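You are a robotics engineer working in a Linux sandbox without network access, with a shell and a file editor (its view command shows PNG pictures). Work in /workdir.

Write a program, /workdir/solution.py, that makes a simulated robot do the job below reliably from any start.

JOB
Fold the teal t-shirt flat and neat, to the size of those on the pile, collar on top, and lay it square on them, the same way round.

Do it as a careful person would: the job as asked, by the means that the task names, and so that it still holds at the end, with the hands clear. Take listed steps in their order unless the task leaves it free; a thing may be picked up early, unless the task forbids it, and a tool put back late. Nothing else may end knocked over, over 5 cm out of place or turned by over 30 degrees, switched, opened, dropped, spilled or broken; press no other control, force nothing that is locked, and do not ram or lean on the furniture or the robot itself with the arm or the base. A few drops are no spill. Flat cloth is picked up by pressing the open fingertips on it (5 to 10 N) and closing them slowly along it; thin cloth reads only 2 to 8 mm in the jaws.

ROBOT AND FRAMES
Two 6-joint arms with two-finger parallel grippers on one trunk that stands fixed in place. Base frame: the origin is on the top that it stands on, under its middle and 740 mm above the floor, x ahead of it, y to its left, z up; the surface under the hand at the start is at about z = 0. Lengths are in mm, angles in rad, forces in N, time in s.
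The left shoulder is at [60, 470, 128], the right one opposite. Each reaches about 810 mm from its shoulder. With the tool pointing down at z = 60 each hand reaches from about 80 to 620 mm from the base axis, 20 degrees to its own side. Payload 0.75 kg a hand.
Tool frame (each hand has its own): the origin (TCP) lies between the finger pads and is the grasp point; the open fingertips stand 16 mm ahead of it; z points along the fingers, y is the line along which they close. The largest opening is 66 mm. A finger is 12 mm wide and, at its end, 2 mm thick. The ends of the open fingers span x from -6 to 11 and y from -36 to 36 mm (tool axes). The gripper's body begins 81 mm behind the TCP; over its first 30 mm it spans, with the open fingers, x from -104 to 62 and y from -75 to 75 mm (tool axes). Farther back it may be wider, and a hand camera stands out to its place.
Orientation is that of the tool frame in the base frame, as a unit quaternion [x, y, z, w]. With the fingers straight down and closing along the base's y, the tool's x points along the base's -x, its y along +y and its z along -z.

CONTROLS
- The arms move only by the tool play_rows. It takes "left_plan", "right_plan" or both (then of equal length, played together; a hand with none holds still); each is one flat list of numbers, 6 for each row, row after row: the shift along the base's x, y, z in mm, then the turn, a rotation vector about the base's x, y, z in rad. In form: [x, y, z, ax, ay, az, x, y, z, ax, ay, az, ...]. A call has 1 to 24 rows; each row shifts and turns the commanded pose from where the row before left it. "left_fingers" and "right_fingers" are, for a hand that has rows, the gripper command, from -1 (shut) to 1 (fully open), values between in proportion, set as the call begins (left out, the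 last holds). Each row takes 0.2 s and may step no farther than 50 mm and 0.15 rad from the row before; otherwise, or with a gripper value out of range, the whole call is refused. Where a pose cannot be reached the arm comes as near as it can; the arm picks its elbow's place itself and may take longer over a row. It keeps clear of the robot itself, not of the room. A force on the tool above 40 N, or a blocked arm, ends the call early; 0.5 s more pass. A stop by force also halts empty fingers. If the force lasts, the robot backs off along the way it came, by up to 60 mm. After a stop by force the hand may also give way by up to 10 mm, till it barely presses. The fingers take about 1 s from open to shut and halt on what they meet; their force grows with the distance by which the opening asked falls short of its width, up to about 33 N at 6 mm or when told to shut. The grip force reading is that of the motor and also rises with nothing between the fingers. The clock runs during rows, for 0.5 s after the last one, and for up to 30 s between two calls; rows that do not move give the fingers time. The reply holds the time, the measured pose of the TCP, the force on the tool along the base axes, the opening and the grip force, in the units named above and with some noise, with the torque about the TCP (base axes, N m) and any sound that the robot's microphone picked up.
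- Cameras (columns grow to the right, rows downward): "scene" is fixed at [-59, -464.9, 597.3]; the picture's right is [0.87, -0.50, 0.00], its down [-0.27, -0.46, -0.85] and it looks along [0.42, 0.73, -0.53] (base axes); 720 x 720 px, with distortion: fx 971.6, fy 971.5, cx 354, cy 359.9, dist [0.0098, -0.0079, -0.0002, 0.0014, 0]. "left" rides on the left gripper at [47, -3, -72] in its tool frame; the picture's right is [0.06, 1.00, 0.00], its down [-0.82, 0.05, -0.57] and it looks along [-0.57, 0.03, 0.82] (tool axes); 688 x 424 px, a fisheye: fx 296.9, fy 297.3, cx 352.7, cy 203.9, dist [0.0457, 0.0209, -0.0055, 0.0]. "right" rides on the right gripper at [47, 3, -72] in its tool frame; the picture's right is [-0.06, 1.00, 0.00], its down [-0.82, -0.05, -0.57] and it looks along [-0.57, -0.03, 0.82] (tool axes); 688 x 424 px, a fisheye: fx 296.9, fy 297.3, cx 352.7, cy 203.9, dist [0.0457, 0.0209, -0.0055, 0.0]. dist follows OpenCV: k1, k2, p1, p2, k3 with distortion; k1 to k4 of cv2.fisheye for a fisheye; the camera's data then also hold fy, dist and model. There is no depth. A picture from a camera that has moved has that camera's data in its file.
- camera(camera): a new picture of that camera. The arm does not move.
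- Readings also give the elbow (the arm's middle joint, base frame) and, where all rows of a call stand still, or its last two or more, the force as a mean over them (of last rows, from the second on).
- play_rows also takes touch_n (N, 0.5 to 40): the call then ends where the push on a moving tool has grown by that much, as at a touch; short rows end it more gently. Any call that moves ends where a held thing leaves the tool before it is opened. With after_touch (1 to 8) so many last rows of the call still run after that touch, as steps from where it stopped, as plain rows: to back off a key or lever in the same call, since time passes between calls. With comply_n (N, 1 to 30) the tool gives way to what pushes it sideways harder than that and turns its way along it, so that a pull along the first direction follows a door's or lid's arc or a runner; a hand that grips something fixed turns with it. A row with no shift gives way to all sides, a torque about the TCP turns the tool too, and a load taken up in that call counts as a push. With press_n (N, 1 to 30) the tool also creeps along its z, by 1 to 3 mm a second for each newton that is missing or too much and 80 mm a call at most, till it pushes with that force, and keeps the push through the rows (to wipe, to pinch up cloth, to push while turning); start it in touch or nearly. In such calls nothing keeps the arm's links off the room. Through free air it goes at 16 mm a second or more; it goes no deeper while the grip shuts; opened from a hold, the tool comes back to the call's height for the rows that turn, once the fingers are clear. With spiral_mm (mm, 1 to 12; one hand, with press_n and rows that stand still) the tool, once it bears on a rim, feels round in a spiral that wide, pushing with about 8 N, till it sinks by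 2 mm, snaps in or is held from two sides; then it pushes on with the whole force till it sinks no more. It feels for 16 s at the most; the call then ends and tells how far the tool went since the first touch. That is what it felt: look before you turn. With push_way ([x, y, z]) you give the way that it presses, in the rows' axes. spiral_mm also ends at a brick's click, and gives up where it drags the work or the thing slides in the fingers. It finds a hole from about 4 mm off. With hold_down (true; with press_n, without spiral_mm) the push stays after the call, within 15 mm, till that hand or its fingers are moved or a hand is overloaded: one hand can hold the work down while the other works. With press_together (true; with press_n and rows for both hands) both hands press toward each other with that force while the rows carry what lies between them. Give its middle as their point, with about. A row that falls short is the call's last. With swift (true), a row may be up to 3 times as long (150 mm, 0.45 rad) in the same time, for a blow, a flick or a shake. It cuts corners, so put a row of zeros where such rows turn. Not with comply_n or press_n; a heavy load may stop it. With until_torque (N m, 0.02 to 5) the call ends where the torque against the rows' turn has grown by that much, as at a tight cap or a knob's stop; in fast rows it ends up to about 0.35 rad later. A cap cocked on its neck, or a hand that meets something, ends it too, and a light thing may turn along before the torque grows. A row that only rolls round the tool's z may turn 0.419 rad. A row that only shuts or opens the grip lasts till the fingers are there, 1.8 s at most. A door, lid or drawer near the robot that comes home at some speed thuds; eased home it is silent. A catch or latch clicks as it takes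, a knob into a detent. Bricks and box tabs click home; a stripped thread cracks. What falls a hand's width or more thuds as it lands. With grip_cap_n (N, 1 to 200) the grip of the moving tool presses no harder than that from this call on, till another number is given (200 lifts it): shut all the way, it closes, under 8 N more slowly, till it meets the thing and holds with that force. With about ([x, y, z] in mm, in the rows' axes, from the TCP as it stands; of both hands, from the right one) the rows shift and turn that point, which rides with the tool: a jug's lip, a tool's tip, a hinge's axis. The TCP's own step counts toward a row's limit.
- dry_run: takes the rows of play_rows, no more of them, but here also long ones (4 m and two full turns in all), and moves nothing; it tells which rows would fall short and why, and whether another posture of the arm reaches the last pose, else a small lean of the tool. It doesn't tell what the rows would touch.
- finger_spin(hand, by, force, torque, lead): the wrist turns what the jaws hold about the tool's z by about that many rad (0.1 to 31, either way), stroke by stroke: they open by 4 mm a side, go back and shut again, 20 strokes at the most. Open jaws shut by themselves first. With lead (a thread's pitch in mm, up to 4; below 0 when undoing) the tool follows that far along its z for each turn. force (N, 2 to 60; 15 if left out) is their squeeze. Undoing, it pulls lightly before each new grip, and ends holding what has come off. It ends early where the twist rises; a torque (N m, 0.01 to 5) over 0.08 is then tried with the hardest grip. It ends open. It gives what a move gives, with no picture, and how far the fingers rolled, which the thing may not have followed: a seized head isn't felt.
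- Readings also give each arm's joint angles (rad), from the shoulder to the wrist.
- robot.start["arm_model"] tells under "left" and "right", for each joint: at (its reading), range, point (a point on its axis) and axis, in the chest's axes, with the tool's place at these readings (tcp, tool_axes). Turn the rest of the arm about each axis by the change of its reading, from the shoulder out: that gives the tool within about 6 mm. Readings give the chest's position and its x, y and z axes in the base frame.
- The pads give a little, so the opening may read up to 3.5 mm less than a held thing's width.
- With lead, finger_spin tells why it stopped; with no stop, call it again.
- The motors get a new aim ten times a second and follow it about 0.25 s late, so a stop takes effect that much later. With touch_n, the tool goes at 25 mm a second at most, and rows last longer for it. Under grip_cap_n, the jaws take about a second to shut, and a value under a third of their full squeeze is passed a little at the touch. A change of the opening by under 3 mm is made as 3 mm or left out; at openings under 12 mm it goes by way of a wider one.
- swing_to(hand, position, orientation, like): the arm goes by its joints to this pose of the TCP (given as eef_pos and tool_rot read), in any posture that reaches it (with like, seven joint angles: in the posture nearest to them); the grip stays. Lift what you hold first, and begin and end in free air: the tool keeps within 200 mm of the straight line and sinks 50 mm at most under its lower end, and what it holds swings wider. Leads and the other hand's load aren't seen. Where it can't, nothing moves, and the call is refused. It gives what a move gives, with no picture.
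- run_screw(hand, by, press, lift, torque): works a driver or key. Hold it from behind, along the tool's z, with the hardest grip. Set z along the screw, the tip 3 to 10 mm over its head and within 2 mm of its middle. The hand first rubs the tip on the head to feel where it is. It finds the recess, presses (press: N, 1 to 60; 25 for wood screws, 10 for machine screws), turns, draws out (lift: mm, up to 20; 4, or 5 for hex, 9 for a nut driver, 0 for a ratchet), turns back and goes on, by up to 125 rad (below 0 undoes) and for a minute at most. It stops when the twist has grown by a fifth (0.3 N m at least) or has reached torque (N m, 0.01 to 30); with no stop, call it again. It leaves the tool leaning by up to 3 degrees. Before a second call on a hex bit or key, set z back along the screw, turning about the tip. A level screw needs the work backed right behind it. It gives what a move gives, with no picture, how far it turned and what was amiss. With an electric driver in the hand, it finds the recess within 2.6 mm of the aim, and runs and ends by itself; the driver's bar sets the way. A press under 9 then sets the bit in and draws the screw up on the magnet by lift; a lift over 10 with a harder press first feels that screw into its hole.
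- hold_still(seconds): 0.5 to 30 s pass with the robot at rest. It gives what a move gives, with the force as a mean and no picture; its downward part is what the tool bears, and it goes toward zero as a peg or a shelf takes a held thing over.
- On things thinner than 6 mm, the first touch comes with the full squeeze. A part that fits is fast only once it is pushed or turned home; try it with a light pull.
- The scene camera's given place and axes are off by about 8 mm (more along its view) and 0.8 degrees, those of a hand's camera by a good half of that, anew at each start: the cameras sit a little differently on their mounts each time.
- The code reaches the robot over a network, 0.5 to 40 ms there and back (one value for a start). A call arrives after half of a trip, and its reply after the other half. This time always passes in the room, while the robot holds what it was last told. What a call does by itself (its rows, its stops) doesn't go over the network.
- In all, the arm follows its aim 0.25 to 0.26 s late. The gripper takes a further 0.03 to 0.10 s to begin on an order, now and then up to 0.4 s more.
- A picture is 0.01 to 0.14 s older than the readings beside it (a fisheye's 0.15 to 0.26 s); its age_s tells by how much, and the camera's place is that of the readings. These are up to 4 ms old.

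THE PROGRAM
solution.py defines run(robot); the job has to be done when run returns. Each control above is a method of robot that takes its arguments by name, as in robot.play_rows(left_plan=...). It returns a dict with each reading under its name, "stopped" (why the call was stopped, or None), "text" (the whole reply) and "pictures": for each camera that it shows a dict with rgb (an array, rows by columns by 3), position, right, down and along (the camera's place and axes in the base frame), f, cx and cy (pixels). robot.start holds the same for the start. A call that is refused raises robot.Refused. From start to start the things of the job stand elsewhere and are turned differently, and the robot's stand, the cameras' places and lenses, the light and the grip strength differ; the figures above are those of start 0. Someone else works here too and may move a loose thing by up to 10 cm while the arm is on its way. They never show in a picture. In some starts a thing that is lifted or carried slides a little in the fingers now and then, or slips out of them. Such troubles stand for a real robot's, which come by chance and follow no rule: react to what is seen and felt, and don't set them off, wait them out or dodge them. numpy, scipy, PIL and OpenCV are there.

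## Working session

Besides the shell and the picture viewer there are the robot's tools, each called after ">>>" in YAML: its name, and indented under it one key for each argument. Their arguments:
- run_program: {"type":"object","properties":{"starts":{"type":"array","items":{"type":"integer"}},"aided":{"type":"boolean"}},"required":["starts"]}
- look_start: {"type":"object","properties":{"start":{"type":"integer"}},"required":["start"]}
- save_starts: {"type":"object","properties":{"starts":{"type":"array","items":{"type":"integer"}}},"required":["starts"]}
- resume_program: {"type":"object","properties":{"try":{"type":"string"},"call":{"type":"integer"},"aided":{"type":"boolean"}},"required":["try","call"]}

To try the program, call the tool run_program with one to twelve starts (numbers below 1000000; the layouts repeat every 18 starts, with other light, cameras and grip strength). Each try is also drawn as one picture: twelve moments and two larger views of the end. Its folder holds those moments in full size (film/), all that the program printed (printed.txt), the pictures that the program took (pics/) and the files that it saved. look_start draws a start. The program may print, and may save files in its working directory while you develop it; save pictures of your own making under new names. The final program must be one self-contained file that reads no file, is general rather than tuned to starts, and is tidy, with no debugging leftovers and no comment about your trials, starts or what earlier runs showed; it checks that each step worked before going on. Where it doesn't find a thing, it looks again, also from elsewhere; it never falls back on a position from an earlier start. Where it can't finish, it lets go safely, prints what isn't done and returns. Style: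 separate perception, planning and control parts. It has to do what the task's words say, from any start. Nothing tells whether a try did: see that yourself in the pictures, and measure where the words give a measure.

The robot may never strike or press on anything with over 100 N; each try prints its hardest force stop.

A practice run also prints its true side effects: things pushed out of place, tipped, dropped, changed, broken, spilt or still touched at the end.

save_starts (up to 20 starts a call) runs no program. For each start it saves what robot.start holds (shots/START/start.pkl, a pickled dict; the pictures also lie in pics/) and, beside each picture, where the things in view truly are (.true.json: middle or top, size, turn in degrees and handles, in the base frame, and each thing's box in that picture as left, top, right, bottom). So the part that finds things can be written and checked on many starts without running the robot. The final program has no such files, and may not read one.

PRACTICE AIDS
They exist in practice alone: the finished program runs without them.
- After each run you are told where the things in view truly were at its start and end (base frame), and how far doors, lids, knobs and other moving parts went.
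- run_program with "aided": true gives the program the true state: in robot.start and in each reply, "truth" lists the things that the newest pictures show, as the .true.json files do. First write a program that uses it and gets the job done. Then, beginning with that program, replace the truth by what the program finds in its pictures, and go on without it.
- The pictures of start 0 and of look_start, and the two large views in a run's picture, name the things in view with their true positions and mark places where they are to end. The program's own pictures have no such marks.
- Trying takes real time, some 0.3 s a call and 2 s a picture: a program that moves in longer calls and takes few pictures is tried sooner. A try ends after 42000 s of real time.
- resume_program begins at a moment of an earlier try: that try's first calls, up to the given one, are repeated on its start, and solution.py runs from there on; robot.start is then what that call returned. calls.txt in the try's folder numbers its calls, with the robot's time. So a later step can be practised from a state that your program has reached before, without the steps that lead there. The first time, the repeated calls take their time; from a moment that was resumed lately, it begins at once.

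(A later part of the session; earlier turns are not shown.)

```bash
cd /workdir/dev; cat src/20_maps.py
```

```text
# ---------------------------------------------------------------- perception: the table from above

@dataclass
class Chart:
    """A grid over the table; its rows run back from the frame's origin, its columns to the right."""
    frame: Frame
    shape: tuple
    cell: float

    @classmethod
    def around(cls, frame, length, width, cell):
        shape = int(length / cell) | 1, int(width / cell) | 1
        return cls(Frame(frame.point(shape[0] // 2 * cell, shape[1] // 2 * cell), frame.angle), shape, cell)

    def place(self, index):
        return self.frame.point(-self.cell * index[..., 0], -self.cell * index[..., 1])

    def points(self, height=None):
        flat = self.place(np.moveaxis(np.indices(self.shape), 0, -1))
        return flat if height is None else np.dstack([flat, np.full(self.shape, height)])

    def sample(self, image, points):
        index = (-self.frame.local(points) / self.cell).astype(np.float32)
        values = ndimage.map_coordinates(image.astype(np.float32), np.moveaxis(index, -1, 0).reshape(2, -1), order=1)
        return values.reshape(index.shape[:-1])

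    def disc(self, radius):
        size = int(2 * radius / self.cell) | 1
        return cv2.getStructuringElement(cv2.MORPH_ELLIPSE, (size, size))


@dataclass
class Map:
    """A chart filled from pictures: their colours, how teal they are, and where anything was seen."""
    chart: Chart
    rgb: np.ndarray
    teal: np.ndarray
    known: np.ndarray

    @property
    def plain(self):
        """Cloth without print."""
        return self.known & (cv2.GaussianBlur(self.teal, (0, 0), 0.7) > CLOTH)

    @property
    def cloth(self):
        """Cloth, with the print on it."""
        return ndimage.binary_fill_holes(cv2.morphologyEx(self.plain.astype(np.uint8), cv2.MORPH_OPEN, self.chart.disc(1.5)))

    @property
    def ink(self):
        return self.cloth & self.known & (self.teal < CLOTH)


def hide_pile(view, room):
    """The view's clear pixels without those that the pile covers."""
    pile, clear = room.pile, view.clear.copy()
    a, b = pile.length / 2 + 14, pile.width / 2 + 14
    steps = np.linspace(-1, 1, 7)
    rim = np.concatenate([pile.frame.point(a * steps, s * b) for s in (-1, 1)] +
                         [pile.frame.point(s * a, b * steps) for s in (-1, 1)])
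    box = np.concatenate([np.c_[rim, np.full(len(rim), z)] for z in (room.table, pile.top)])
    box = box[unit(box - view.position) @ view.axes[2] > 0.25]
    if len(box) > 2:
        cv2.fillConvexPoly(clear, cv2.convexHull(view.pixels(box).astype(np.int32)), 0)
    return clear


def draw_map(views, mounts, chart, height, room=None):
    """Each cell is taken from the view that sees it most steeply; with room, the pile and the wall are left out."""
    points = chart.points(height)
    rgb, teal, best = np.zeros(chart.shape + (3,), np.uint8), np.zeros(chart.shape, np.float32), np.zeros(chart.shape)
    for view in views:
        clear = hide_pile(view, room) if room else view.clear
        steep = unit(view.position - points)[..., 2] * (view.sample(clear * 255, points) > 250)
        take = steep > best
        best[take] = steep[take]
        rgb[take] = view.sample(view.rgb, points)[take]
        teal[take] = tealness(rgb[take]) - mounts[view.hand].tint
    known = best > 0.3
    if room:
        known &= room.wall.local(points)[..., 0] < 5
    return Map(chart, rgb, teal * known, known)


def blob(mask, seed=None):
    """The connected part of mask that is largest, or that holds most of seed."""
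    labels, count = ndimage.label(mask)
    sizes = np.bincount(labels[mask if seed is None else mask & seed], minlength=count + 1)
    if not sizes.any():
        raise Trouble('no cloth in view')
    return labels == sizes.argmax()


def find_wall(table_map):
    """The foot of the partition: the straight line beyond which the table's colour turns darker and bluer."""
    rgb = cv2.GaussianBlur(table_map.rgb.astype(np.float32), (0, 0), 1) + 10
    blue = np.log(rgb[..., 2]) - 2 * np.log(rgb[..., 0])
    usable = cv2.erode((table_map.known & (table_map.teal < 0.25)).astype(np.uint8), table_map.chart.disc(6))
    ahead, along = np.meshgrid(np.arange(460.0, 720, 2), np.arange(-400.0, 450, 5), indexing='ij')
    best = (0.0, None)
    for angle in np.arange(-20, 20.1, 0.5):
        points = Frame(np.zeros(2), angle).point(ahead, along)
        value, valid = table_map.chart.sample(blue, points), table_map.chart.sample(usable, points) > 0.99
        step = (np.clip(value[5:] - value[:-5], -0.4, 0.4) * (valid[5:] & valid[:-5])).sum(1)
        if step.max() > best[0]:
            best = step.max(), Frame(towards(angle) * (ahead[step.argmax(), 0] + 5), angle)
    return best[1] if best[0] > 4 else None


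def spread_of(mask, chart, frame):
    """Back, front, right and left edge of mask in frame; a side is where most of its length lies."""
    a, b = frame.local(chart.place(np.argwhere(mask))).T
    back, front = np.percentile(a, [0.3, 99.7])
    middle = (a > back + 0.2 * (front - back)) & (a < front - 0.2 * (front - back))
    right, left = np.percentile(b[middle], [1, 99]) + np.array([-0.01, 0.01]) * np.ptp(b[middle])
    return back, front, right, left


def find_print_spot(table_map):
    """Where most ink lies together, and how much of it, in square mm."""
    cell = table_map.chart.cell
    ink = cv2.boxFilter(table_map.ink.astype(np.float32), -1, (int(130 / cell),) * 2, normalize=False)
    ink = cv2.GaussianBlur(ink, (0, 0), 15 / cell)
    return table_map.chart.place(np.array(np.unravel_index(ink.argmax(), ink.shape))), ink.max() * cell ** 2


def find_folded(top_map, top):
    """The folded shirt whose print shows whole; the print lies off its middle, away from the collar."""
    chart = top_map.chart
    spot, amount = find_print_spot(top_map)
    if amount < 1800:
        raise Trouble('no folded shirt in view')
    ink = top_map.ink & (np.linalg.norm(chart.points() - spot, axis=-1) < 95)
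    cloth = top_map.cloth.astype(np.uint8)
    core = blob(cv2.morphologyEx(cloth, cv2.MORPH_OPEN, chart.disc(45)) > 0, ink)
    shirt = blob((cv2.dilate(core.astype(np.uint8), chart.disc(26)) & cloth) > 0, ink)
    points = chart.place(np.argwhere(shirt))
    middle = points.mean(0)
    rough = heading(middle - chart.place(np.argwhere(ink)).mean(0))

    def symmetry(angle):
        frame = Frame(middle, angle)
        a, b = frame.local(points[::3]).T
        return chart.sample(shirt, frame.point(a, -b)).sum()

    frame = Frame(middle, max(rough + np.arange(-20, 20.1, 0.5), key=symmetry))
    back, front, right, left = spread_of(shirt, chart, frame)
    frame = Frame(frame.point((back + front) / 2, (right + left) / 2), frame.angle)
    look = chart.sample(ink, Chart.around(frame, front - back, left - right, LOOK_CELL).points())
    return Pile(frame, front - back, left - right, top, look)


LOOK_CELL = 2.0


def find_chest(table_map, pile):
    """Where the face of the pile's top shirt lies on this shirt, by their prints, and how well they match (0 to 1)."""
    spot, amount = find_print_spot(table_map)
    if amount < 500:
        return None, 0.0
    ink = cv2.GaussianBlur(table_map.ink.astype(np.float32), (0, 0), 2 / table_map.chart.cell)
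    model = cv2.GaussianBlur(pile.look, (0, 0), 2 / LOOK_CELL)

    def match(angle):
        chart = Chart.around(Frame(spot, angle), pile.length + 200, pile.width + 140, LOOK_CELL)
        scores = cv2.matchTemplate(table_map.chart.sample(ink, chart.points()), model, cv2.TM_CCORR)
        index = np.array(np.unravel_index(scores.argmax(), scores.shape)) + np.array(model.shape) // 2
        return scores.max() / (model ** 2).sum(), Frame(chart.place(index), wrap(angle))

    rough = max(map(match, np.arange(0, 360, 6.0)), key=lambda m: m[0])[1].angle
    score, frame = max(map(match, rough + np.arange(-5, 5.1, 1)), key=lambda m: m[0])
    return frame, float(score)


@dataclass
class Shirt:
    """The loose shirt as it lies."""
    map: Map
    mask: np.ndarray

    @classmethod
    def on(cls, table_map):
        mask = blob(table_map.cloth)
        if mask.sum() * table_map.chart.cell ** 2 < 8000:
            raise Trouble('the shirt is not in view')
        return cls(table_map, mask)

    @property
    def points(self):
        return self.map.chart.place(np.argwhere(self.mask))

    @property
    def area(self):
        return self.mask.sum() * self.map.chart.cell ** 2

    def extreme(self, direction, near=None, radius=np.inf):
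        points = self.points
        if near is not None:
            points = points[np.linalg.norm(points - near, axis=1) < radius]
        if not len(points):
            raise Trouble('no cloth where a corner should be')
        reach = points @ direction
        return points[reach > reach.max() - 2].mean(0)

    def edge(self, near, outward, radius):
        """Where the line through near leaves the cloth in the direction outward."""
        line = near + np.arange(-radius, radius, 0.5)[:, None] * outward
        inside = np.flatnonzero(self.map.chart.sample(self.mask, line) > 0.5)
        if not len(inside) or inside[-1] == len(line) - 1:
            raise Trouble('no edge where one should be')
        return line[inside[-1]]

    def lobe(self, corner, radius=30.0):
        points = self.points
        return points[np.linalg.norm(points - corner, axis=1) < radius].mean(0)

    def corners(self):
        """The sharper corners of its convex hull."""
        hull = cv2.approxPolyDP(cv2.convexHull(self.points.astype(np.float32)), 9, True)
        return hull[:, 0].astype(float)


def find_sleeve_ends(shirt):
    """In a heap the sleeves trail to either side of the chest, which the print marks."""
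    chart = shirt.map.chart
    ink = cv2.morphologyEx(shirt.mask.astype(np.uint8), cv2.MORPH_CLOSE, chart.disc(5)) & (shirt.map.teal < CLOTH) > 0
    if ink.sum() * chart.cell ** 2 < 60:
        return None
    trail = heading(shirt.points.mean(0) - np.median(chart.place(np.argwhere(ink)), 0))
    return [shirt.lobe(shirt.extreme(towards(trail + side))) for side in (-65, 65)]


def find_shift(before, now):
    """How far the cloth in the close map now lies from where the map before has it, and the part that still differs."""
    margin = 45
    chart = now.chart
    wide = Chart(Frame(chart.frame.point(margin, margin), chart.frame.angle),
                 tuple(n + 2 * int(margin / chart.cell) for n in chart.shape), chart.cell)
    was_known = before.chart.sample(before.known, wide.points())
    was = before.chart.sample(before.plain, wide.points()) * was_known
    cloth, bare = now.plain.astype(np.float32), (now.known & ~now.plain).astype(np.float32)
    differ = cv2.matchTemplate(was, bare, cv2.TM_CCORR) + cv2.matchTemplate(was_known - was, cloth, cv2.TM_CCORR)
    differ /= np.maximum(cv2.matchTemplate(was_known, cloth + bare, cv2.TM_CCORR), 1)
    shifts = np.moveaxis(np.indices(differ.shape), 0, -1) * chart.cell - margin
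    index = np.unravel_index((differ + 2e-5 * (shifts ** 2).sum(-1)).argmin(), differ.shape)
    return Frame(np.zeros(2), chart.frame.angle).point(*shifts[index]), float(differ[index])
```

```bash
cd /workdir/dev; cat src/30_planning.py
```

```text
# ---------------------------------------------------------------- planning: arm postures

DOWN = Rot.from_quat([0, 1, 0, 0])
YAW_MIDDLE = {'left': -55.0, 'right': 55.0}  # the wrist rolls half a turn either way from about here
HAND_BALLS = np.array([  # x, y, z, radius in tool axes: fingers, body, both cameras, wrist
    [0, -22, -50, 20], [0, 22, -50, 20], [0, -48, -96, 30], [0, 48, -96, 30], [44, 0, -88, 22],
    [-55, 0, -105, 25], [-95, 0, -125, 38], [0, 0, -140, 38], [0, 0, -200, 44]], float)
ARM_BALLS = np.array([[0.2, 32], [0.4, 32], [0.6, 32], [0.8, 32], [1.0, 45]])  # part of the way to the elbow, radius
BALL_RADII = np.r_[HAND_BALLS[:, 3], ARM_BALLS[:, 1]]
POLE = ((0.0, 60.0, 58.0), (60.0, 120.0, 40.0), (120.0, 900.0, 20.0))  # from z, to z, radius
WALL_HEIGHT = 340.0
LEAST_REACH = {'left': 130.0, 'right': 235.0}  # of the wrist; the right elbow has no room to lean back
SIDE_LIMIT = 550.0  # a wall may stand right beside an arm's plate
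TILTS = np.array([t for t in itertools.product(np.arange(-80, 81, 8.0), repeat=2) if np.hypot(*t) <= 80])
FORBIDDEN = 10000.0
HOVER = 65.0


def rotation(yaw, tilt):
    """The tool pointing down, turned by yaw, its fingers then leaned by the vector tilt."""
    yaw, tilt = np.radians(yaw), np.radians(tilt)
    zero = np.zeros_like(yaw)
    lean = Rot.from_rotvec(np.stack([tilt[..., 1], -tilt[..., 0], zero], -1))
    return lean * Rot.from_rotvec(np.stack([zero, zero, yaw], -1)) * DOWN


@dataclass
class Pose:
    """Where the fingertips are and how the tool is turned; at yaw 0 they close along y."""
    tip: np.ndarray
    yaw: float = 0.0
    tilt: np.ndarray = field(default_factory=lambda: np.zeros(2))

    @classmethod
    def of(cls, hand, tip, rot):
        z = rot.apply(UP)
        tilt = unit(z[:2]) * math.degrees(math.acos(np.clip(-z[2], -1, 1)))
        yaw = heading((rot.inv() * rotation(0.0, tilt)).inv().apply([1, 0, 0]) * [1, -1, 1])
        return cls(tip, YAW_MIDDLE[hand] + wrap(yaw - YAW_MIDDLE[hand]), tilt)

    @property
    def rot(self):
        return rotation(self.yaw, self.tilt)

    def moved(self, shift):
        return replace(self, tip=self.tip + shift)

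    def drawn_back(self, by):
        return self.moved(-by * self.rot.apply(UP))

    def blend(self, other, part):
        return Pose(*(a + (b - a) * part for a, b in
                      ((self.tip, other.tip), (self.yaw, other.yaw), (self.tilt, other.tilt))))


def postures(hand, tip, yaw, tilt):
    """For many tool turns at one tip place: the balls that bound the arm, and how far it is overstrained."""
    tool = rotation(yaw, tilt).as_matrix()
    x, y, z = np.moveaxis(tool, -1, 0)
    tcp = tip - TIP * z
    elbow, wrist, hinge = arm_links(hand, tcp, z)
    reach, upper, fore = wrist - SHOULDER[hand], unit(elbow - SHOULDER[hand]), unit(wrist - elbow)
    twist = np.arctan2(dot(hinge, z), dot(np.cross(hinge, fore), z))
    pitch = np.arccos(dot(fore, z))
    roll = np.degrees(np.arctan2(reach[:, 1], reach[:, 0])) - yaw
    roll = np.radians(roll + wrap(np.degrees(np.arctan2(dot(fore, y), -dot(fore, x))) - roll))
    beyond = (pitch - 2.03, 0.35 - pitch, abs(twist) - 1.7, abs(roll) - 2.8,
              np.arccos(upper[:, 2]) - 1.4, np.arccos(dot(upper, fore)) - 2.8)  # rad
    strain = 100 * np.maximum(beyond, 0).sum(0) + np.maximum(np.linalg.norm(reach, axis=1) - 588, 0)
    strain += np.maximum(LEAST_REACH[hand] - np.linalg.norm(reach[:, :2], axis=1), 0)
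    hand_balls = tcp[:, None] + np.einsum('nij,bj->nbi', tool, HAND_BALLS[:, :3])
    arm_balls = wrist[:, None] + ARM_BALLS[:, :1] * (elbow - wrist)[:, None]
    return np.concatenate([hand_balls, arm_balls], 1), strain


def room_clearance(room, balls):
    """The least gap between each set of balls and the table, the wall, the pole and the pile."""
    z = balls[..., 2] - room.table
    gaps = [z + 6, SIDE_LIMIT - abs(balls[..., 1]),
            np.maximum(-room.wall.local(balls)[..., 0], z - WALL_HEIGHT)]
    from_pole = np.hypot(balls[..., 0], balls[..., 1])
    gaps += [np.hypot(np.maximum(from_pole - radius, 0), np.maximum(z - top, 0)) for _, top, radius in POLE]
    if room.pile:
        pile = room.pile
        outside = np.maximum(abs(pile.frame.local(balls)) - [pile.length / 2, pile.width / 2], 0)
        gaps.append(np.hypot(np.linalg.norm(outside, axis=-1), np.maximum(balls[..., 2] - pile.top, 0)))
    return (np.min(gaps, 0) - BALL_RADII).min(-1)


def crowding(gap):
    return FORBIDDEN * (gap < 8) + 20 * np.maximum(8 - gap, 0) + 0.6 * np.maximum(30 - gap, 0)


def best_poses(room, choices, back=0.0):
    """choices: hand -> (tip, yaws, tilts, costs). Gives the cheapest poses that keep clear, and their cost.

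    With back, they must also keep clear when drawn back that far along the fingers.
    """
    rated = {}
    for hand, (tip, yaw, tilt, cost) in choices.items():
        balls, strain = postures(hand, tip, yaw, tilt)
        if back:
            drawn_back, more = postures(hand, tip - back * rotation(yaw, tilt).apply(UP), yaw, tilt)
            strain, cost = np.maximum(strain, more), cost + crowding(room_clearance(room, drawn_back))
        cost = cost + FORBIDDEN * (strain > 0) + 20 * strain + crowding(room_clearance(room, balls))
        order = np.argsort(cost)
        order = np.r_[order[:40], order[40:600:8]]
        rated[hand] = order, cost[order], balls[order]
    if len(rated) == 1:
        picks, total = [0], next(iter(rated.values()))[1][0]
    else:
        (_, cost_a, balls_a), (_, cost_b, balls_b) = rated.values()
        apart = np.linalg.norm(balls_a[:, None, :, None] - balls_b[None, :, None], axis=-1)
        cost = cost_a[:, None] + cost_b + crowding((apart - BALL_RADII[:, None] - BALL_RADII).min((2, 3)))
        picks, total = np.unravel_index(cost.argmin(), cost.shape), cost.min()
    poses = {}
    for (hand, (tip, yaw, tilt, _)), pick in zip(choices.items(), picks):
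        index = rated[hand][0][pick]
        poses[hand] = Pose(np.asarray(tip, float), float(yaw[index]), tilt[index])
    return poses, float(total)


def free_choices(wish, before=None, twists=(0, -15, 15, -30, 30, -45, 45, -60, 60)):
    """Any turn of the tool, priced by how far it is from the wish and from the pose before."""
    yaw = np.repeat(wish.yaw + np.array(twists, float), len(TILTS))
    tilt = np.tile(TILTS + wish.tilt, (len(twists), 1))
    cost = 0.8 * abs(yaw - wish.yaw) + np.linalg.norm(tilt - wish.tilt, axis=1)
    if before:
        cost += 0.01 * ((yaw - before.yaw) ** 2 + ((tilt - before.tilt) ** 2).sum(1))
    return wish.tip, yaw, tilt, cost


def pinch_choices(tip, yaw, slack, wished_tilt):
    """Turns that keep both fingertips level: the tool may lean only about the line along which they close."""
    twist, lean = (g.ravel() for g in np.meshgrid(np.arange(-slack, slack + 1, 5.0), np.arange(-48, 49, 3.0)))
    turn = np.radians(yaw + twist)
    tilt = lean[:, None] * np.c_[np.cos(turn), np.sin(turn)]
    return tip, yaw + twist, tilt, 1.5 * abs(twist) + np.linalg.norm(tilt - wished_tilt, axis=1)


def plan_path(room, wishes, start=None):
    """wishes: a list of hand -> Pose. Gives the nearest poses that can be had, and their cost."""
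    path, total = [], 0.0
    for wish in wishes:
        before = path[-1] if path else start or {}
        poses, cost = best_poses(room, {h: free_choices(w, before.get(h)) for h, w in wish.items()})
        path.append(poses)
        total += cost
    return path, total


@dataclass
class Grasp:
    """A place on the cloth's outline and how to pinch it."""
    point: np.ndarray
    outward: np.ndarray
    closing: float  # the heading along which the fingers close
    opening: float
    inset: float = 5.0
    kind: str = 'corner'  # or 'edge', 'lobe'
    slack: float = 15.0
    lean: float = 0.0  # wished for, with the fingers pointing inward

    @property
    def centre(self):
        return self.point - self.inset * self.outward


@dataclass
class Way:
    """Where a hand carries what it holds: the place, how far that is turned, and the wished lean of the fingers."""
    tip: np.ndarray
    turn: float = 0.0
    tilt: np.ndarray = field(default_factory=lambda: np.zeros(2))


def plan_carry(room, grasps, legs):
    """The pinch poses from which the legs (lists of hand -> Way) are carried out best, the legs' poses, the cost."""
    plans = []
    ways = [way for leg in legs for way in leg]
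    for flips in itertools.product((-90, 90), repeat=len(grasps)):
        yaws = {h: YAW_MIDDLE[h] + wrap(g.closing + flip - YAW_MIDDLE[h]) for (h, g), flip in zip(grasps.items(), flips)}
        pinch, cost = best_poses(room, {h: pinch_choices(np.r_[g.centre, room.table], yaws[h], g.slack, -g.lean * g.outward)
                                        for h, g in grasps.items()}, HOVER)
        if plans and cost > FORBIDDEN:
            continue
        wishes = [{h: Pose(w.tip, pinch[h].yaw + w.turn, w.tilt) for h, w in way.items()} for way in ways]
        path, more = plan_path(room, wishes, pinch)
        plans.append((3 * cost + more, pinch, path))
    cost, pinch, path = min(plans, key=lambda plan: plan[0])
    ends = np.cumsum([len(leg) for leg in legs])
    return pinch, [path[end - len(leg):end] for end, leg in zip(ends, legs)], cost


def spacing(poses):
    """How far apart the hands are, and how much higher the left one is."""
    line = poses['left'].tip - poses['right'].tip
    return np.array([np.linalg.norm(line), line[2]])


def spaced(poses, wider, higher):
    half = (unit(poses['left'].tip - poses['right'].tip) * wider + UP * higher) / 2
    return {'left': poses['left'].moved(half), 'right': poses['right'].moved(-half)}


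def plan_travel(room, start, goal):
    """A way for empty hands over the things on the table."""
    level = room.table + 130
    a, b = ({h: p.moved(UP * max(level - p.tip[2], 0)) for h, p in poses.items()} for poses in (start, goal))
    far = max(max(distance(a[h].tip, b[h].tip) / 110, abs(a[h].yaw - b[h].yaw) / 40) for h in goal)
    wishes = [{h: a[h].blend(b[h], part) for h in goal} for part in np.linspace(0, 1, 2 + int(far))]
    return plan_path(room, wishes)[0] + [goal]
```

```bash
cd /workdir/dev; cat src/35_handlings.py src/40_control.py
```

```text
# ---------------------------------------------------------------- planning: how the shirt is handled

SIDES = {'left': 1, 'right': -1}
PLACES = np.array(list(itertools.product(np.arange(420.0, 561, 10), np.arange(-40.0, 261, 10))))
BODY_LENGTH, HALF_BODY, HALF_SPAN = 425.0, 157.0, 240.0


@dataclass
class Handling:
    """Two pinches, the legs (ways, mm a row) along which they are carried, and where the fingers slip off to."""
    name: str
    grasps: dict
    press: float
    legs: list
    away: dict


def choose_handling(room, handlings):
    """The first of these that the arms can do, else the one they come nearest to; with its poses and their cost."""
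    plans = []
    for handling in handlings:
        plans.append((handling, *plan_carry(room, handling.grasps, [ways for ways, _ in handling.legs])))
        if plans[-1][-1] < FORBIDDEN:
            break
    return min(plans, key=lambda plan: plan[-1])


@dataclass
class Hold:
    """The line between the two pinches: the left hand is on its frame's left."""
    frame: Frame
    half: float
    floor: float
    leans: dict

    @classmethod
    def of(cls, grasps, room, stretch=0.0):
        left, right = (grasps[h].centre for h in HANDS)
        return cls(Frame((left + right) / 2, heading(left - right) - 90), distance(left, right) / 2 + stretch, room.table,
                   {h: g.lean for h, g in grasps.items()})

    def over(self, frame, ahead, height, lean=0.0):
        """The hands' ways with the line across frame, so far ahead of it and so high."""
        turn = wrap(frame.angle - self.frame.angle)
        return {h: Way(np.r_[frame.point(ahead, side * self.half), self.floor + height], turn,
                       lean * frame.ahead - side * self.leans[h] * frame.left) for h, side in SIDES.items()}

    def along(self, frame, stations):
        return [self.over(frame, *station) for station in stations]


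def table_clearance(room, points):
    """How far places on the table lie from the wall, the pole's foot, the arms' plates and the pile."""
    pile = room.pile
    from_pile = abs(pile.frame.local(points)) - [pile.length / 2 + 10, pile.width / 2 + 10]
    from_plates = np.maximum(points[..., 0] - 170, 370 - abs(points[..., 1]))
    return np.min([-room.wall.local(points)[..., 0], np.linalg.norm(points, axis=-1) - POLE[0][2], from_plates,
                   from_pile.max(-1), 450 - points[..., 1]], 0)


def choose_place(room, outline, visits, angles, wrists=()):
    """The frame in which cloth of this half outline lies clear and the visits (hand, a, b, height) are easiest.

    wrists are places (hand, a, b) over which a wrist must get for the next pinch.
    """
    outline = np.array(outline, float)
    outline = np.concatenate([np.linspace(p, q, 6) for p, q in zip(outline, outline[1:])])
    outline = np.concatenate([outline * [1, part] for part in np.linspace(-1, 1, 7)])
    options = []
    for angle in angles:
        turn = Frame(np.zeros(2), angle)
        cost = (np.maximum(30 - table_clearance(room, PLACES[:, None] + turn.point(*outline.T)).min(1), 0) / 6) ** 2
        for hand, a, b, height in visits:
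            tip = PLACES + turn.point(a, b)
            out = np.linalg.norm(tip - SHOULDER[hand][:2], axis=1)
            beyond = np.hypot(out, height + WRIST + TIP - SHOULDER[hand][2]) - 560
            cost += (np.maximum(beyond, 0) / 80) ** 2 + (np.maximum(beyond - 225, 0) / 6) ** 2
            cost += (np.maximum(200 - out, 0) / 25) ** 2 + (np.maximum(135 - np.linalg.norm(tip, axis=1), 0) / 20) ** 2
            cost += (np.maximum(room.wall.local(tip)[:, 0] + 70, 0) / 25) ** 2 * (height < WALL_HEIGHT)
        for hand, a, b in wrists:
            cost += (np.maximum(np.linalg.norm(PLACES + turn.point(a, b) - SHOULDER[hand][:2], axis=1) - 555, 0) / 8) ** 2
        options.append((cost.min(), Frame(PLACES[cost.argmin()], angle)))
    return min(options, key=lambda option: option[0])[1]


def both_hands(a, half, height):
    return [(hand, a, side * half, height) for hand, side in SIDES.items()]


def plan_sleeve_stretch(room, shirt, ends):
    """Lifts the heap by its sleeve ends, draws them apart, and lays it down with the hem towards the robot."""
    middle = shirt.points.mean(0)
    grasps = {h: Grasp(end, unit(end - middle), 100, 43, 0, 'lobe', 30) for h, end in zip(HANDS, sorted(ends, key=lambda p: -p[1]))}
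    wide = replace(Hold.of(grasps, room), frame=Frame(middle, 0.0), half=HALF_SPAN - 15)
    place = choose_place(room, [(25, 0), (25, HALF_SPAN), (-60, HALF_SPAN), (-70, HALF_BODY + 20), (-300, HALF_BODY + 20), (-300, 0)],
                         both_hands(0, wide.half, 35) + both_hands(-270, wide.half, 370), [0])
    lift = [{h: Way(np.r_[g.centre, room.table + 190]) for h, g in grasps.items()},
            replace(wide, half=170).over(place, -200, 370), wide.over(place, -270, 370)]
    lay = wide.along(place, [(-280, 300), (-220, 220), (-130, 130), (-40, 70), (0, 35)])
    yield Handling('sleeves', grasps, 6, [(lift, 35), (lay, 30)], {h: np.zeros(2) for h in HANDS})


def plan_hem_hang(room, corners):
    """Hangs the shirt from its hem's corners and lays it out flat with the collar away from the robot."""
    hem = Frame(np.mean(corners, 0), heading(corners[0] - corners[1]) - 90)
    outward = [unit(side * hem.left - hem.ahead) for side in SIDES.values()]
    grasps = {h: Grasp(corner, out, heading(out), 33, 5, 'corner', 10) for h, corner, out in zip(HANDS, corners, outward)}
    hold, length = Hold.of(grasps, room), BODY_LENGTH
    place = choose_place(room, [(0, 0), (-95, HALF_SPAN - 15), (-195, 200), (-170, HALF_BODY), (-length, HALF_BODY), (-length, 0)],
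                         both_hands(10, hold.half, length) + both_hands(-length, hold.half, 10),
                         np.arange(-25, 1, 2.5), [('left', -170, -75), ('right', 130 - length, -75)])
    lift = hold.along(hold.frame, [(70, 150), (150, 320)]) + hold.along(place, [(-70, length + 35), (10, length + 15)])
    lay = hold.along(place, [(10, length + 5), (-45, length - 28), (-220, 215), (-330, 110, 15), (25 - length, 35, 30)])
    yield Handling('hem', grasps, 6, [(lift, 35), (lay, 28), (hold.along(place, [(10 - length, 10, 30)]), 15)],
                   {h: 12 * unit(side * place.left - place.ahead) for h, side in SIDES.items()})


FOLD = dict(half=87, inset=6, open=(42, 50), zig=32, press=7)


def plan_side_folds(room, shirt, chest, corners):
    """Hangs the shirt from its right fold line and lays it down in a zigzag, which tucks both sides under."""
    v = FOLD
    half, length = v['half'], BODY_LENGTH
    held = half - v['inset']
    hem = Frame(np.mean(corners, 0), heading(corners[0] - corners[1]) - 90)
    ends = [shirt.edge(chest.point(room.pile.length / 2 - 20, -held), chest.ahead, 45),
            shirt.edge(hem.point(0, -held - 3), -hem.ahead, 45)]
    line = unit(ends[0] - ends[1])
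    grasps = {h: Grasp(end, side * line, heading(line) + 90, opening, inset, 'edge')
              for (h, side), end, opening, inset in zip(SIDES.items(), ends, v['open'], (17, 10))}
    hold = Hold.of(grasps, room, 7)
    visits = [(hand, a, b, height) for hand, a in zip(HANDS, (-30, 10 - length))
              for b, height in ((-110, 360), (50, 170), (0, 100), (-half, 10))]
    strip = choose_place(room, [(0, 0), (0, half + 10), (-length, half + 10), (-length, 0)],
                         visits + both_hands(-length / 2, half, 0), np.arange(-10, 6, 2.5))
    place = Frame(strip.point(-10 - length / 2), strip.angle - 90)
    z = v['zig']
    lift = hold.along(hold.frame, [(-40, 130), (-90, 260)]) + hold.along(place, [(z + 10, 362), (z + 70, 362)])
    legs = [(lift, 35), (hold.along(place, [(z + 62, 326)]), 18),
            (hold.along(place, [(z - 15, 251), (z - 95, 180)]), 25),
            (hold.along(place, [(-35, 145), (0, 97, -15), (held - 20, 40, -30)]), 22),
            (hold.along(place, [(held + 2, 16, -30)]), 15)]
    yield Handling('sides', grasps, v['press'], legs, {h: 10 * place.ahead for h in HANDS})


STACK = dict(apart=64, open=66, fold=9, pleat=26, press=9, stretch=2, lean=dict(left=44, right=4))


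def plan_stacking(room, shirt, chest):
    """Lifts the strip at its middle, so that the halves hang back to back, and lays it on the pile, collar first."""
    pile, v = room.pile, STACK
    front = pile.length / 2
    edges = [shirt.edge(chest.point(-front - v['fold'], side * pile.width / 2), side * chest.left, 45) for side in SIDES.values()]
    inset = (distance(*edges) - v['apart']) / 2
    grasps = {h: Grasp(edge, side * chest.left, chest.angle, v['open'], inset, 'edge', 0, v['lean'][h])
              for (h, side), edge in zip(SIDES.items(), edges)}
    hold = Hold.of(grasps, room, v['stretch'])
    lift = hold.along(hold.frame, [(35, 90), (85, 175), (100, 260)])
    hold = replace(hold, floor=pile.top)
    hang = pile.length + v['fold'] - v['pleat']
    for drag in (25, 10, -5):
        start = front + drag
        legs = [(lift + hold.along(pile.frame, [(start + 8, hang + 42)]), 25),
                (hold.along(pile.frame, [(start, hang + 15)]), 12),
                (hold.along(pile.frame, [(start - 45, hang - 25)]), 18),
                (hold.along(pile.frame, [(0, front), (58 - front, 48)]), 20),
                (hold.along(pile.frame, [(v['pleat'] - front, 20)]), 12)]
        yield Handling('stack', grasps, v['press'], legs, {h: -10 * pile.frame.ahead for h in HANDS})

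# ---------------------------------------------------------------- control

MAX_ROWS = 24
MAX_SHIFT, MAX_TURN = 49.0, 0.148  # mm and rad in one row
FULL_OPENING = 66.0


def split_rows(rows):
    """Divides the rows (hand -> array) that are too long for the robot."""
    sizes = [np.linalg.norm(r.reshape(-1, 2, 3), axis=2) / [MAX_SHIFT, MAX_TURN] for r in rows.values()]
    parts = 1 + np.max(sizes, (0, 2)).astype(int)
    return {h: np.repeat(r / parts[:, None], parts, 0) for h, r in rows.items()}


class Arms:
    """Moves the hands in corrected coordinates: what the cameras showed to be wrong in the readings is taken out."""

    def __init__(self, robot):
        self.robot = robot
        self.reading = robot.start
        self.offsets = {h: np.zeros(6) for h in HANDS}

    def read_tool(self, hand):
        return np.array(self.reading[hand + '_eef_pos'], float), Rot.from_quat(self.reading[hand + '_tool_rot'])

    def pose(self, hand):
        tcp, tool = turn_joints(hand, *self.read_tool(hand), self.offsets[hand])
        return Pose.of(hand, tcp + TIP * tool.apply(UP), tool)

    def poses(self, hands=HANDS):
        return {h: self.pose(h) for h in hands}

    def gap(self, hand):
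        return self.reading[hand + '_finger_gap']

    def rows(self, hand, poses):
        tool = Rot.concatenate([p.rot for p in poses])
        tcp, tool = turn_joints(hand, np.array([p.tip for p in poses]) - TIP * tool.apply(UP), tool, -self.offsets[hand])
        tcp -= trailing(hand, tcp, tool.apply(UP), np.array(self.reading[hand + '_force']))
        return np.c_[np.diff(tcp, axis=0), (tool[1:] * tool[:-1].inv()).as_rotvec()]

    def play(self, rows, opening=None, **how):
        """Plays rows (hand -> array) in as many calls as they need."""
        count = len(next(iter(rows.values())))
        if opening is not None:
            opening = opening if isinstance(opening, dict) else dict.fromkeys(rows, opening)
            how.update({h + '_fingers': 2 * opening[h] / FULL_OPENING - 1 for h in rows})
        for first in range(0, count, MAX_ROWS):
            plans = {h + '_plan': r[first:first + MAX_ROWS].ravel().tolist() for h, r in rows.items()}
            self.reading = self.robot.play_rows(**plans, **how)
            if self.reading['stopped']:
                raise Trouble('a move was stopped: ' + self.reading['stopped'])

    def follow(self, path, step=40.0, opening=None, rest=0):
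        """Goes from the present poses through path (a list of hand -> Pose), at most step mm a row."""
        hands = list(path[0])
        track = {h: [self.pose(h)] for h in hands}
        for goal in path:
            count = 1
            for h in hands:
                a, b = track[h][-1], goal[h]
                turn = math.radians(math.hypot(b.yaw - a.yaw, distance(a.tilt, b.tilt)))
                count = max(count, math.ceil(distance(a.tip, b.tip) / step), math.ceil(1.15 * turn / MAX_TURN))
            for h in hands:
                a = track[h][-1]
                track[h] += [a.blend(goal[h], (i + 1) / count) for i in range(count)]
        for t in track.values():
            t[-1:] = [t[-2].blend(t[-1], 0.7)] + t[-1:] * (1 + rest)  # the last row is split so as to stop softly
        self.play(split_rows({h: self.rows(h, t) for h, t in track.items()}), opening)

    def stand(self, hands, rows, opening=None, **how):
        self.play({h: np.zeros((rows, 6)) for h in hands}, opening, **how)

    def picture(self, hand):
        return self.robot.camera(camera=hand)['pictures'][hand]
```

```bash
cd /workdir/dev; cat src/45_skills.py debug.py e12.py
```

```text
# ---------------------------------------------------------------- skills

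CAMERA_FROM_TIP = np.array([47.0, 0.0, -88.0])
TABLE_CHART = Chart.around(Frame(np.array([310.0, 40.0]), 0.0), 760, 1000, 2.0)
PARKED = {'left': Pose(np.array([300.0, 330.0, 260.0])), 'right': Pose(np.array([300.0, -300.0, 250.0]))}
FIRST_LOOKS = [
    {'left': ((160, 170, 340), 0, (-8, 0)), 'right': ((120, -230, 340), 0, (-24, 8))},
    {'left': ((330, 140, 330), 0, (-16, 0)), 'right': ((340, -240, 290), 0, (-16, 0))},
    {'left': ((200, 40, 230), -20, (0, 0)), 'right': ((190, -330, 220), 20, (-8, 8))},
    {'left': ((210, 290, 280), -35, (0, 0)), 'right': ((220, -70, 270), 0, (-16, 0))}]
SURVEY_LOOKS = [Pose(np.array(tip, float), 0.0, np.array(tilt, float)) for tip, tilt in (
    ((140, 160, 360), (-8, -8)), ((290, 270, 360), (-8, -8)), ((380, 90, 340), (-8, -16)))]
HELD = 0.9  # the least opening that tells of cloth in the jaws


class Worker:
    """Looks and handles cloth."""

    def __init__(self, robot):
        self.arms = Arms(robot)
        self.room = Room()
        self.mounts = {}

    def note(self, what, *data):
        pass

    def view(self, hand):
        view = View.of(hand, self.arms.picture(hand), *self.arms.read_tool(hand))
        return self.mounts[hand].corrected(view) if self.mounts else view

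    def travel(self, goal, exact=False):
        if not exact:
            goal = plan_path(self.room, [goal])[0][0]
        self.arms.follow(plan_travel(self.room, self.arms.poses(goal), goal), 45, FULL_OPENING, rest=2)

    def calibrate(self):
        """Looks from several places, learns the errors of cameras and arms, and finds the pile and the wall."""
        views = []
        for look in FIRST_LOOKS:
            self.travel({h: Pose(np.array(tip, float), yaw, np.array(tilt, float)) for h, (tip, yaw, tilt) in look.items()})
            views += [self.view(h) for h in HANDS]
        self.note('first', views)
        self.mounts, places = adjust_mounts(views, {h: find_mount([v for v in views if v.hand == h]) for h in HANDS})
        self.arms.offsets = {h: mount.offsets for h, mount in self.mounts.items()}
        views = [self.mounts[v.hand].corrected(v) for v in views]
        spot = find_print_spot(draw_map(views, self.mounts, TABLE_CHART, 50))[0]
        top = float(np.median(places[np.linalg.norm(places[:, :2] - spot, axis=1) < 70, 2]))
        self.room.pile = find_folded(draw_map(views, self.mounts, Chart.around(Frame(spot, 0), 400, 400, 1.5), top), top)
        self.room.wall = find_wall(draw_map(views, self.mounts, TABLE_CHART, self.room.table)) or self.room.wall
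        self.room.pile = self.look_at_pile(top)

    def look_at_pile(self, top):
        frame, views = self.room.pile.frame, []
        for ahead in (-45, 15, 75):
            pose = Pose(np.zeros(3), frame.angle, -20 * frame.ahead)
            tip = np.r_[frame.point(ahead), top + 220] - pose.rot.apply(CAMERA_FROM_TIP)
            self.travel({'left': PARKED['left'], 'right': pose.moved(tip)})
            views.append(self.view('right'))
        top_map = draw_map(views, self.mounts, Chart.around(frame, 460, 460, 1.0), top)
        self.note('pile', views, top_map)
        return find_folded(top_map, top)

    def survey(self):
        """The loose shirt, seen from above by the left camera."""
        views = []
        for look in SURVEY_LOOKS:
            self.travel({'left': look, 'right': PARKED['right']})
            views.append(self.view('left'))
        table_map = draw_map(views, self.mounts, TABLE_CHART, self.room.table + 5, self.room)
        self.note('survey', views, table_map)
        return Shirt.on(table_map)

    def aim(self, hand, grasp, shirt):
        """The grasp as a close look shows it."""
        view = self.view(hand)
        close = draw_map([view], self.mounts, Chart.around(Frame(grasp.point, 0.0), 180, 180, 1.0), self.room.table + 4, self.room)
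        shift, differs = find_shift(shirt.map, close)
        point, near = grasp.point + shift, Shirt(close, close.cloth)
        self.note('aim', view, close, grasp, shift, differs)
        if differs > 0.15:
            raise Trouble('the shirt is not where it was seen')
        if grasp.kind == 'corner':
            point = near.extreme(grasp.outward, point, 22)
        elif grasp.kind == 'edge':
            point = near.edge(point, grasp.outward, 22)
        return replace(grasp, point=point)

    def pinch(self, shirt, grasps, poses, press):
        hands = list(grasps)
        self.travel({h: p.drawn_back(HOVER) for h, p in poses.items()}, exact=True)
        poses = {h: replace(p, tip=np.r_[self.aim(h, grasps[h], shirt).centre, self.room.table]) for h, p in poses.items()}
        self.arms.follow([{h: p.moved(28 * UP) for h, p in poses.items()}], 25, {h: g.opening for h, g in grasps.items()}, rest=1)
        self.arms.follow([{h: p.moved(10 * UP) for h, p in poses.items()}], 15)
        self.arms.stand(hands, 5, press_n=press, push_way=[0, 0, -1])
        self.note('pressed', poses)
        self.arms.stand(hands, 6, 0, press_n=press, push_way=[0, 0, -1])
        self.note('shut', poses)
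        pinched = self.arms.poses(hands)
        self.room.table = min(p.tip[2] for p in pinched.values()) - 1
        self.arms.follow([{h: p.moved(25 * UP) for h, p in pinched.items()}], 13)
        self.note('lifted', poses)
        self.check_hold(hands)
        return pinched

    def check_hold(self, hands):
        for hand in hands:
            if self.arms.gap(hand) < HELD:
                raise Trouble(f'the {hand} hand holds no cloth')

    def let_go(self, hands, away, opening=24):
        """Opens a little and draws the fingers off the cloth in the direction away (hand -> vector)."""
        self.arms.stand(hands, 1, opening)
        poses = self.arms.poses(hands)
        off = {h: p.moved(np.r_[away[h], 12]) for h, p in poses.items()}
        clear = plan_path(self.room, [{h: p.drawn_back(30).moved(30 * UP) for h, p in off.items()}])[0]
        self.arms.follow([off] + clear, 20)

    def handle(self, shirt, handlings):
        handling, pinch, paths, cost = choose_handling(self.room, handlings)
        grasps = handling.grasps
        self.note('plan', handling, cost)
        change = spacing(self.pinch(shirt, grasps, pinch, handling.press)) - spacing(pinch)
        for path, (_, step) in zip(paths, handling.legs):
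            path = [spaced(poses, *change) for poses in path]
            self.arms.follow(path, step)
            self.note('at', path[-1])
            self.check_hold(grasps)
        if max(distance(self.arms.pose(h).tip, p.tip) for h, p in path[-1].items()) > 7:
            self.arms.follow(path[-1:], step)
            self.note('at', path[-1])
        self.let_go(list(grasps), handling.away)

# ---------------------------------------------------------------- development only
import pickle, time, zlib
T0 = time.time()
LAYOUT = {(312,22):0,(338,93):1,(220,99):2,(220,106):3,(330,46):4,(225,177):5,(305,108):6,(219,73):7,(205,139):8,(335,42):9,(285,159):10,(327,42):11,(327,69):12,(286,-5):13,(317,104):14,(342,35):15,(266,68):16,(322,146):17}
def plain(o):
    if isinstance(o, Rot): return ('Rot', o.as_quat())
    if hasattr(o, '__dataclass_fields__'): return (type(o).__name__, {k: plain(getattr(o, k)) for k in o.__dataclass_fields__})
    if isinstance(o, dict): return {k: plain(v) for k, v in o.items()}
    if isinstance(o, (list, tuple)): return [plain(v) for v in o]
    return o
def log(*a):
    with open('log.txt', 'a') as f: print(*a, file=f)
np.set_printoptions(suppress=True, precision=1, linewidth=200)
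class Logged(Worker):
    count = 0
    stage = ''
    truth = None
    def __init__(self, robot):
        super().__init__(robot)
        self.truth = robot.start.get('truth')
        def picture(hand):
            r = robot.camera(camera=hand)
            self.truth = r.get('truth')
            return r['pictures'][hand]
        self.arms.picture = picture
        play = self.arms.play
        rows = robot.play_rows
        class Proxy:
            start = robot.start
            def __getattr__(_, name): return getattr(robot, name)
            def play_rows(_, **k):
                r = rows(**k)
                with open('moves.pkl', 'ab') as f: pickle.dump((self.stage, k, {a: b for a, b in r.items() if a not in ('pictures', 'truth')}), f)
                return r
        with open('moves.pkl', 'ab') as f: pickle.dump(('start', {}, {a: b for a, b in robot.start.items() if a not in ('pictures', 'truth')}), f)
        self.arms.robot = Proxy()
        def played(*a, **k):
            try: play(*a, **k)
            finally:
                for key, v in self.arms.reading.items():
                    if 'reach' in key or 'sound' in key or 'heard' in key: log('   !!', self.stage, self.arms.reading['t'], key[:30], str(v)[:110])
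        self.arms.play = played
    def own(self):
        for t in self.truth or []:
            if 'own_corners' in t: return t
    def note(self, what, *data):
        a = self.arms
        s = f"{self.stage} {what} t={a.reading['t']} w={time.time()-T0:.0f}"
        if what in ('pressed', 'shut', 'lifted', 'at'):
            for h, p in data[0].items():
                q = a.pose(h)
                s += f" | {h[0]} {np.round(p.tip).astype(int)} e={q.tip - p.tip} yaw={q.yaw:.0f} tilt={np.round(q.tilt).astype(int)} g={a.gap(h)} F={np.round(a.reading[h+'_force']).astype(int)}"
            log(s)
            if what == 'lifted' and getattr(self, 'closeups', False):
                self.note('closeup', [self.view(h) for h in data[0]])
            if what == 'lifted': self.legs = 0
            if what == 'at':
                self.legs += 1
                if self.stage + str(self.legs) in getattr(self, 'scenes', ''): self.scene()
            return
        if what == 'plan': return log(s, data[0].name, 'cost', round(data[1]), 'end', [np.round(w.tip) for w in data[0].legs[-1][0][-1].values()])
        if what == 'aim': s += f" {data[0].hand} shift={data[3]} differs={data[4]:.3f}"
        t = self.own()
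        if what in ('survey', 'scene') and t: s += f" open={t['lies_open']} top={t['top_z']} own={np.round(t['own_corners']).astype(int).tolist()} neck={t['neck']}"
        log(s)
        self.count += 1
        data = [d for d in data if not isinstance(d, Map) or what == 'aim']
        with open(f'{self.count:03d}_{self.stage}_{what}.pkl', 'wb') as f:
            f.write(zlib.compress(pickle.dumps(plain(dict(data=data, room=self.room, mounts=self.mounts, truth=self.truth))), 1))
    def scene(self):
        p = self.arms.picture('scene')
        cv2.imwrite(f'{self.count:03d}_{self.stage}_scene{self.arms.reading["t"]}.jpg', p['rgb'][..., ::-1])
        t = self.own()
        if t: log(self.stage, 'scene', f"top={t['top_z']} own={np.round(t['own_corners']).astype(int).tolist()} neck={t['neck']}")

def hem_corners(shirt, f):
    return [shirt.extreme(unit(-f.ahead + s * f.left)) for s in (1, -1)]
ORDER = [8, 10, 12, 14, 15, 17, 13, 3, 9, 5, 2, 4]

def pat(W, tip, yaw):
    pose = plan_path(W.room, [{'right': Pose(tip, yaw)}])[0][0]['right']
    W.travel({'right': pose.moved(35 * UP)}, exact=True)
    W.arms.follow([{'right': pose}], 15, 40)
    W.arms.stand(['right'], 8, press_n=4, push_way=[0, 0, -1])
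    W.note('pressed', {'right': pose})
    W.arms.follow([{'right': pose.moved(45 * UP)}], 25, rest=3)
    W.scene()

def run(robot):
    W = Logged(robot); W.closeups = True; W.scenes = 'K2'
    c = W.own()['centre'][:2]
    n = LAYOUT[min(LAYOUT, key=lambda q: distance(q, c))]
    k = ORDER.index(n) if n in ORDER else 0
    STACK.update(apart=(58, 70)[k % 2]); FOLD.update(zig=(36, 26)[k // 2 % 2])
    log('variant', n, c, FOLD, STACK)
    try:
        W.calibrate(); room = W.room
        log(room.table, room.wall, room.pile.frame, room.pile.length, room.pile.width, room.pile.top)
        W.stage = 'A'; shirt = W.survey()
        W.handle(shirt, plan_sleeve_stretch(room, shirt, find_sleeve_ends(shirt)))
        W.stage = 'B'; shirt = W.survey()
        W.handle(shirt, plan_hem_hang(room, hem_corners(shirt, Frame(np.zeros(2), 0.0))))
        W.stage = 'J'; shirt = W.survey(); chest, score = find_chest(shirt.map, room.pile)
        W.handle(shirt, plan_side_folds(room, shirt, chest, hem_corners(shirt, chest)))
        W.stage = 'K'; shirt = W.survey(); chest, score = find_chest(shirt.map, room.pile)
        W.handle(shirt, plan_stacking(room, shirt, chest))
        W.stage = 'Z'; p = W.look_at_pile(room.pile.top + 22)
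        log('final', room.pile.frame.local(p.frame.origin), p.frame.angle - room.pile.frame.angle, p.length, p.width)
        W.scene()
        if k % 3 == 0:
            W.stage = 'P'
            for b in (42, -42):
                pat(W, np.r_[p.frame.point(22 - p.length / 2, b), p.top + 12], p.frame.angle)
            W.stage = 'Z'; W.look_at_pile(room.pile.top + 22)
        W.travel(PARKED); W.scene()
    except Trouble as e:
        log('TROUBLE', e); print(W.stage, e)
        W.scene()
```

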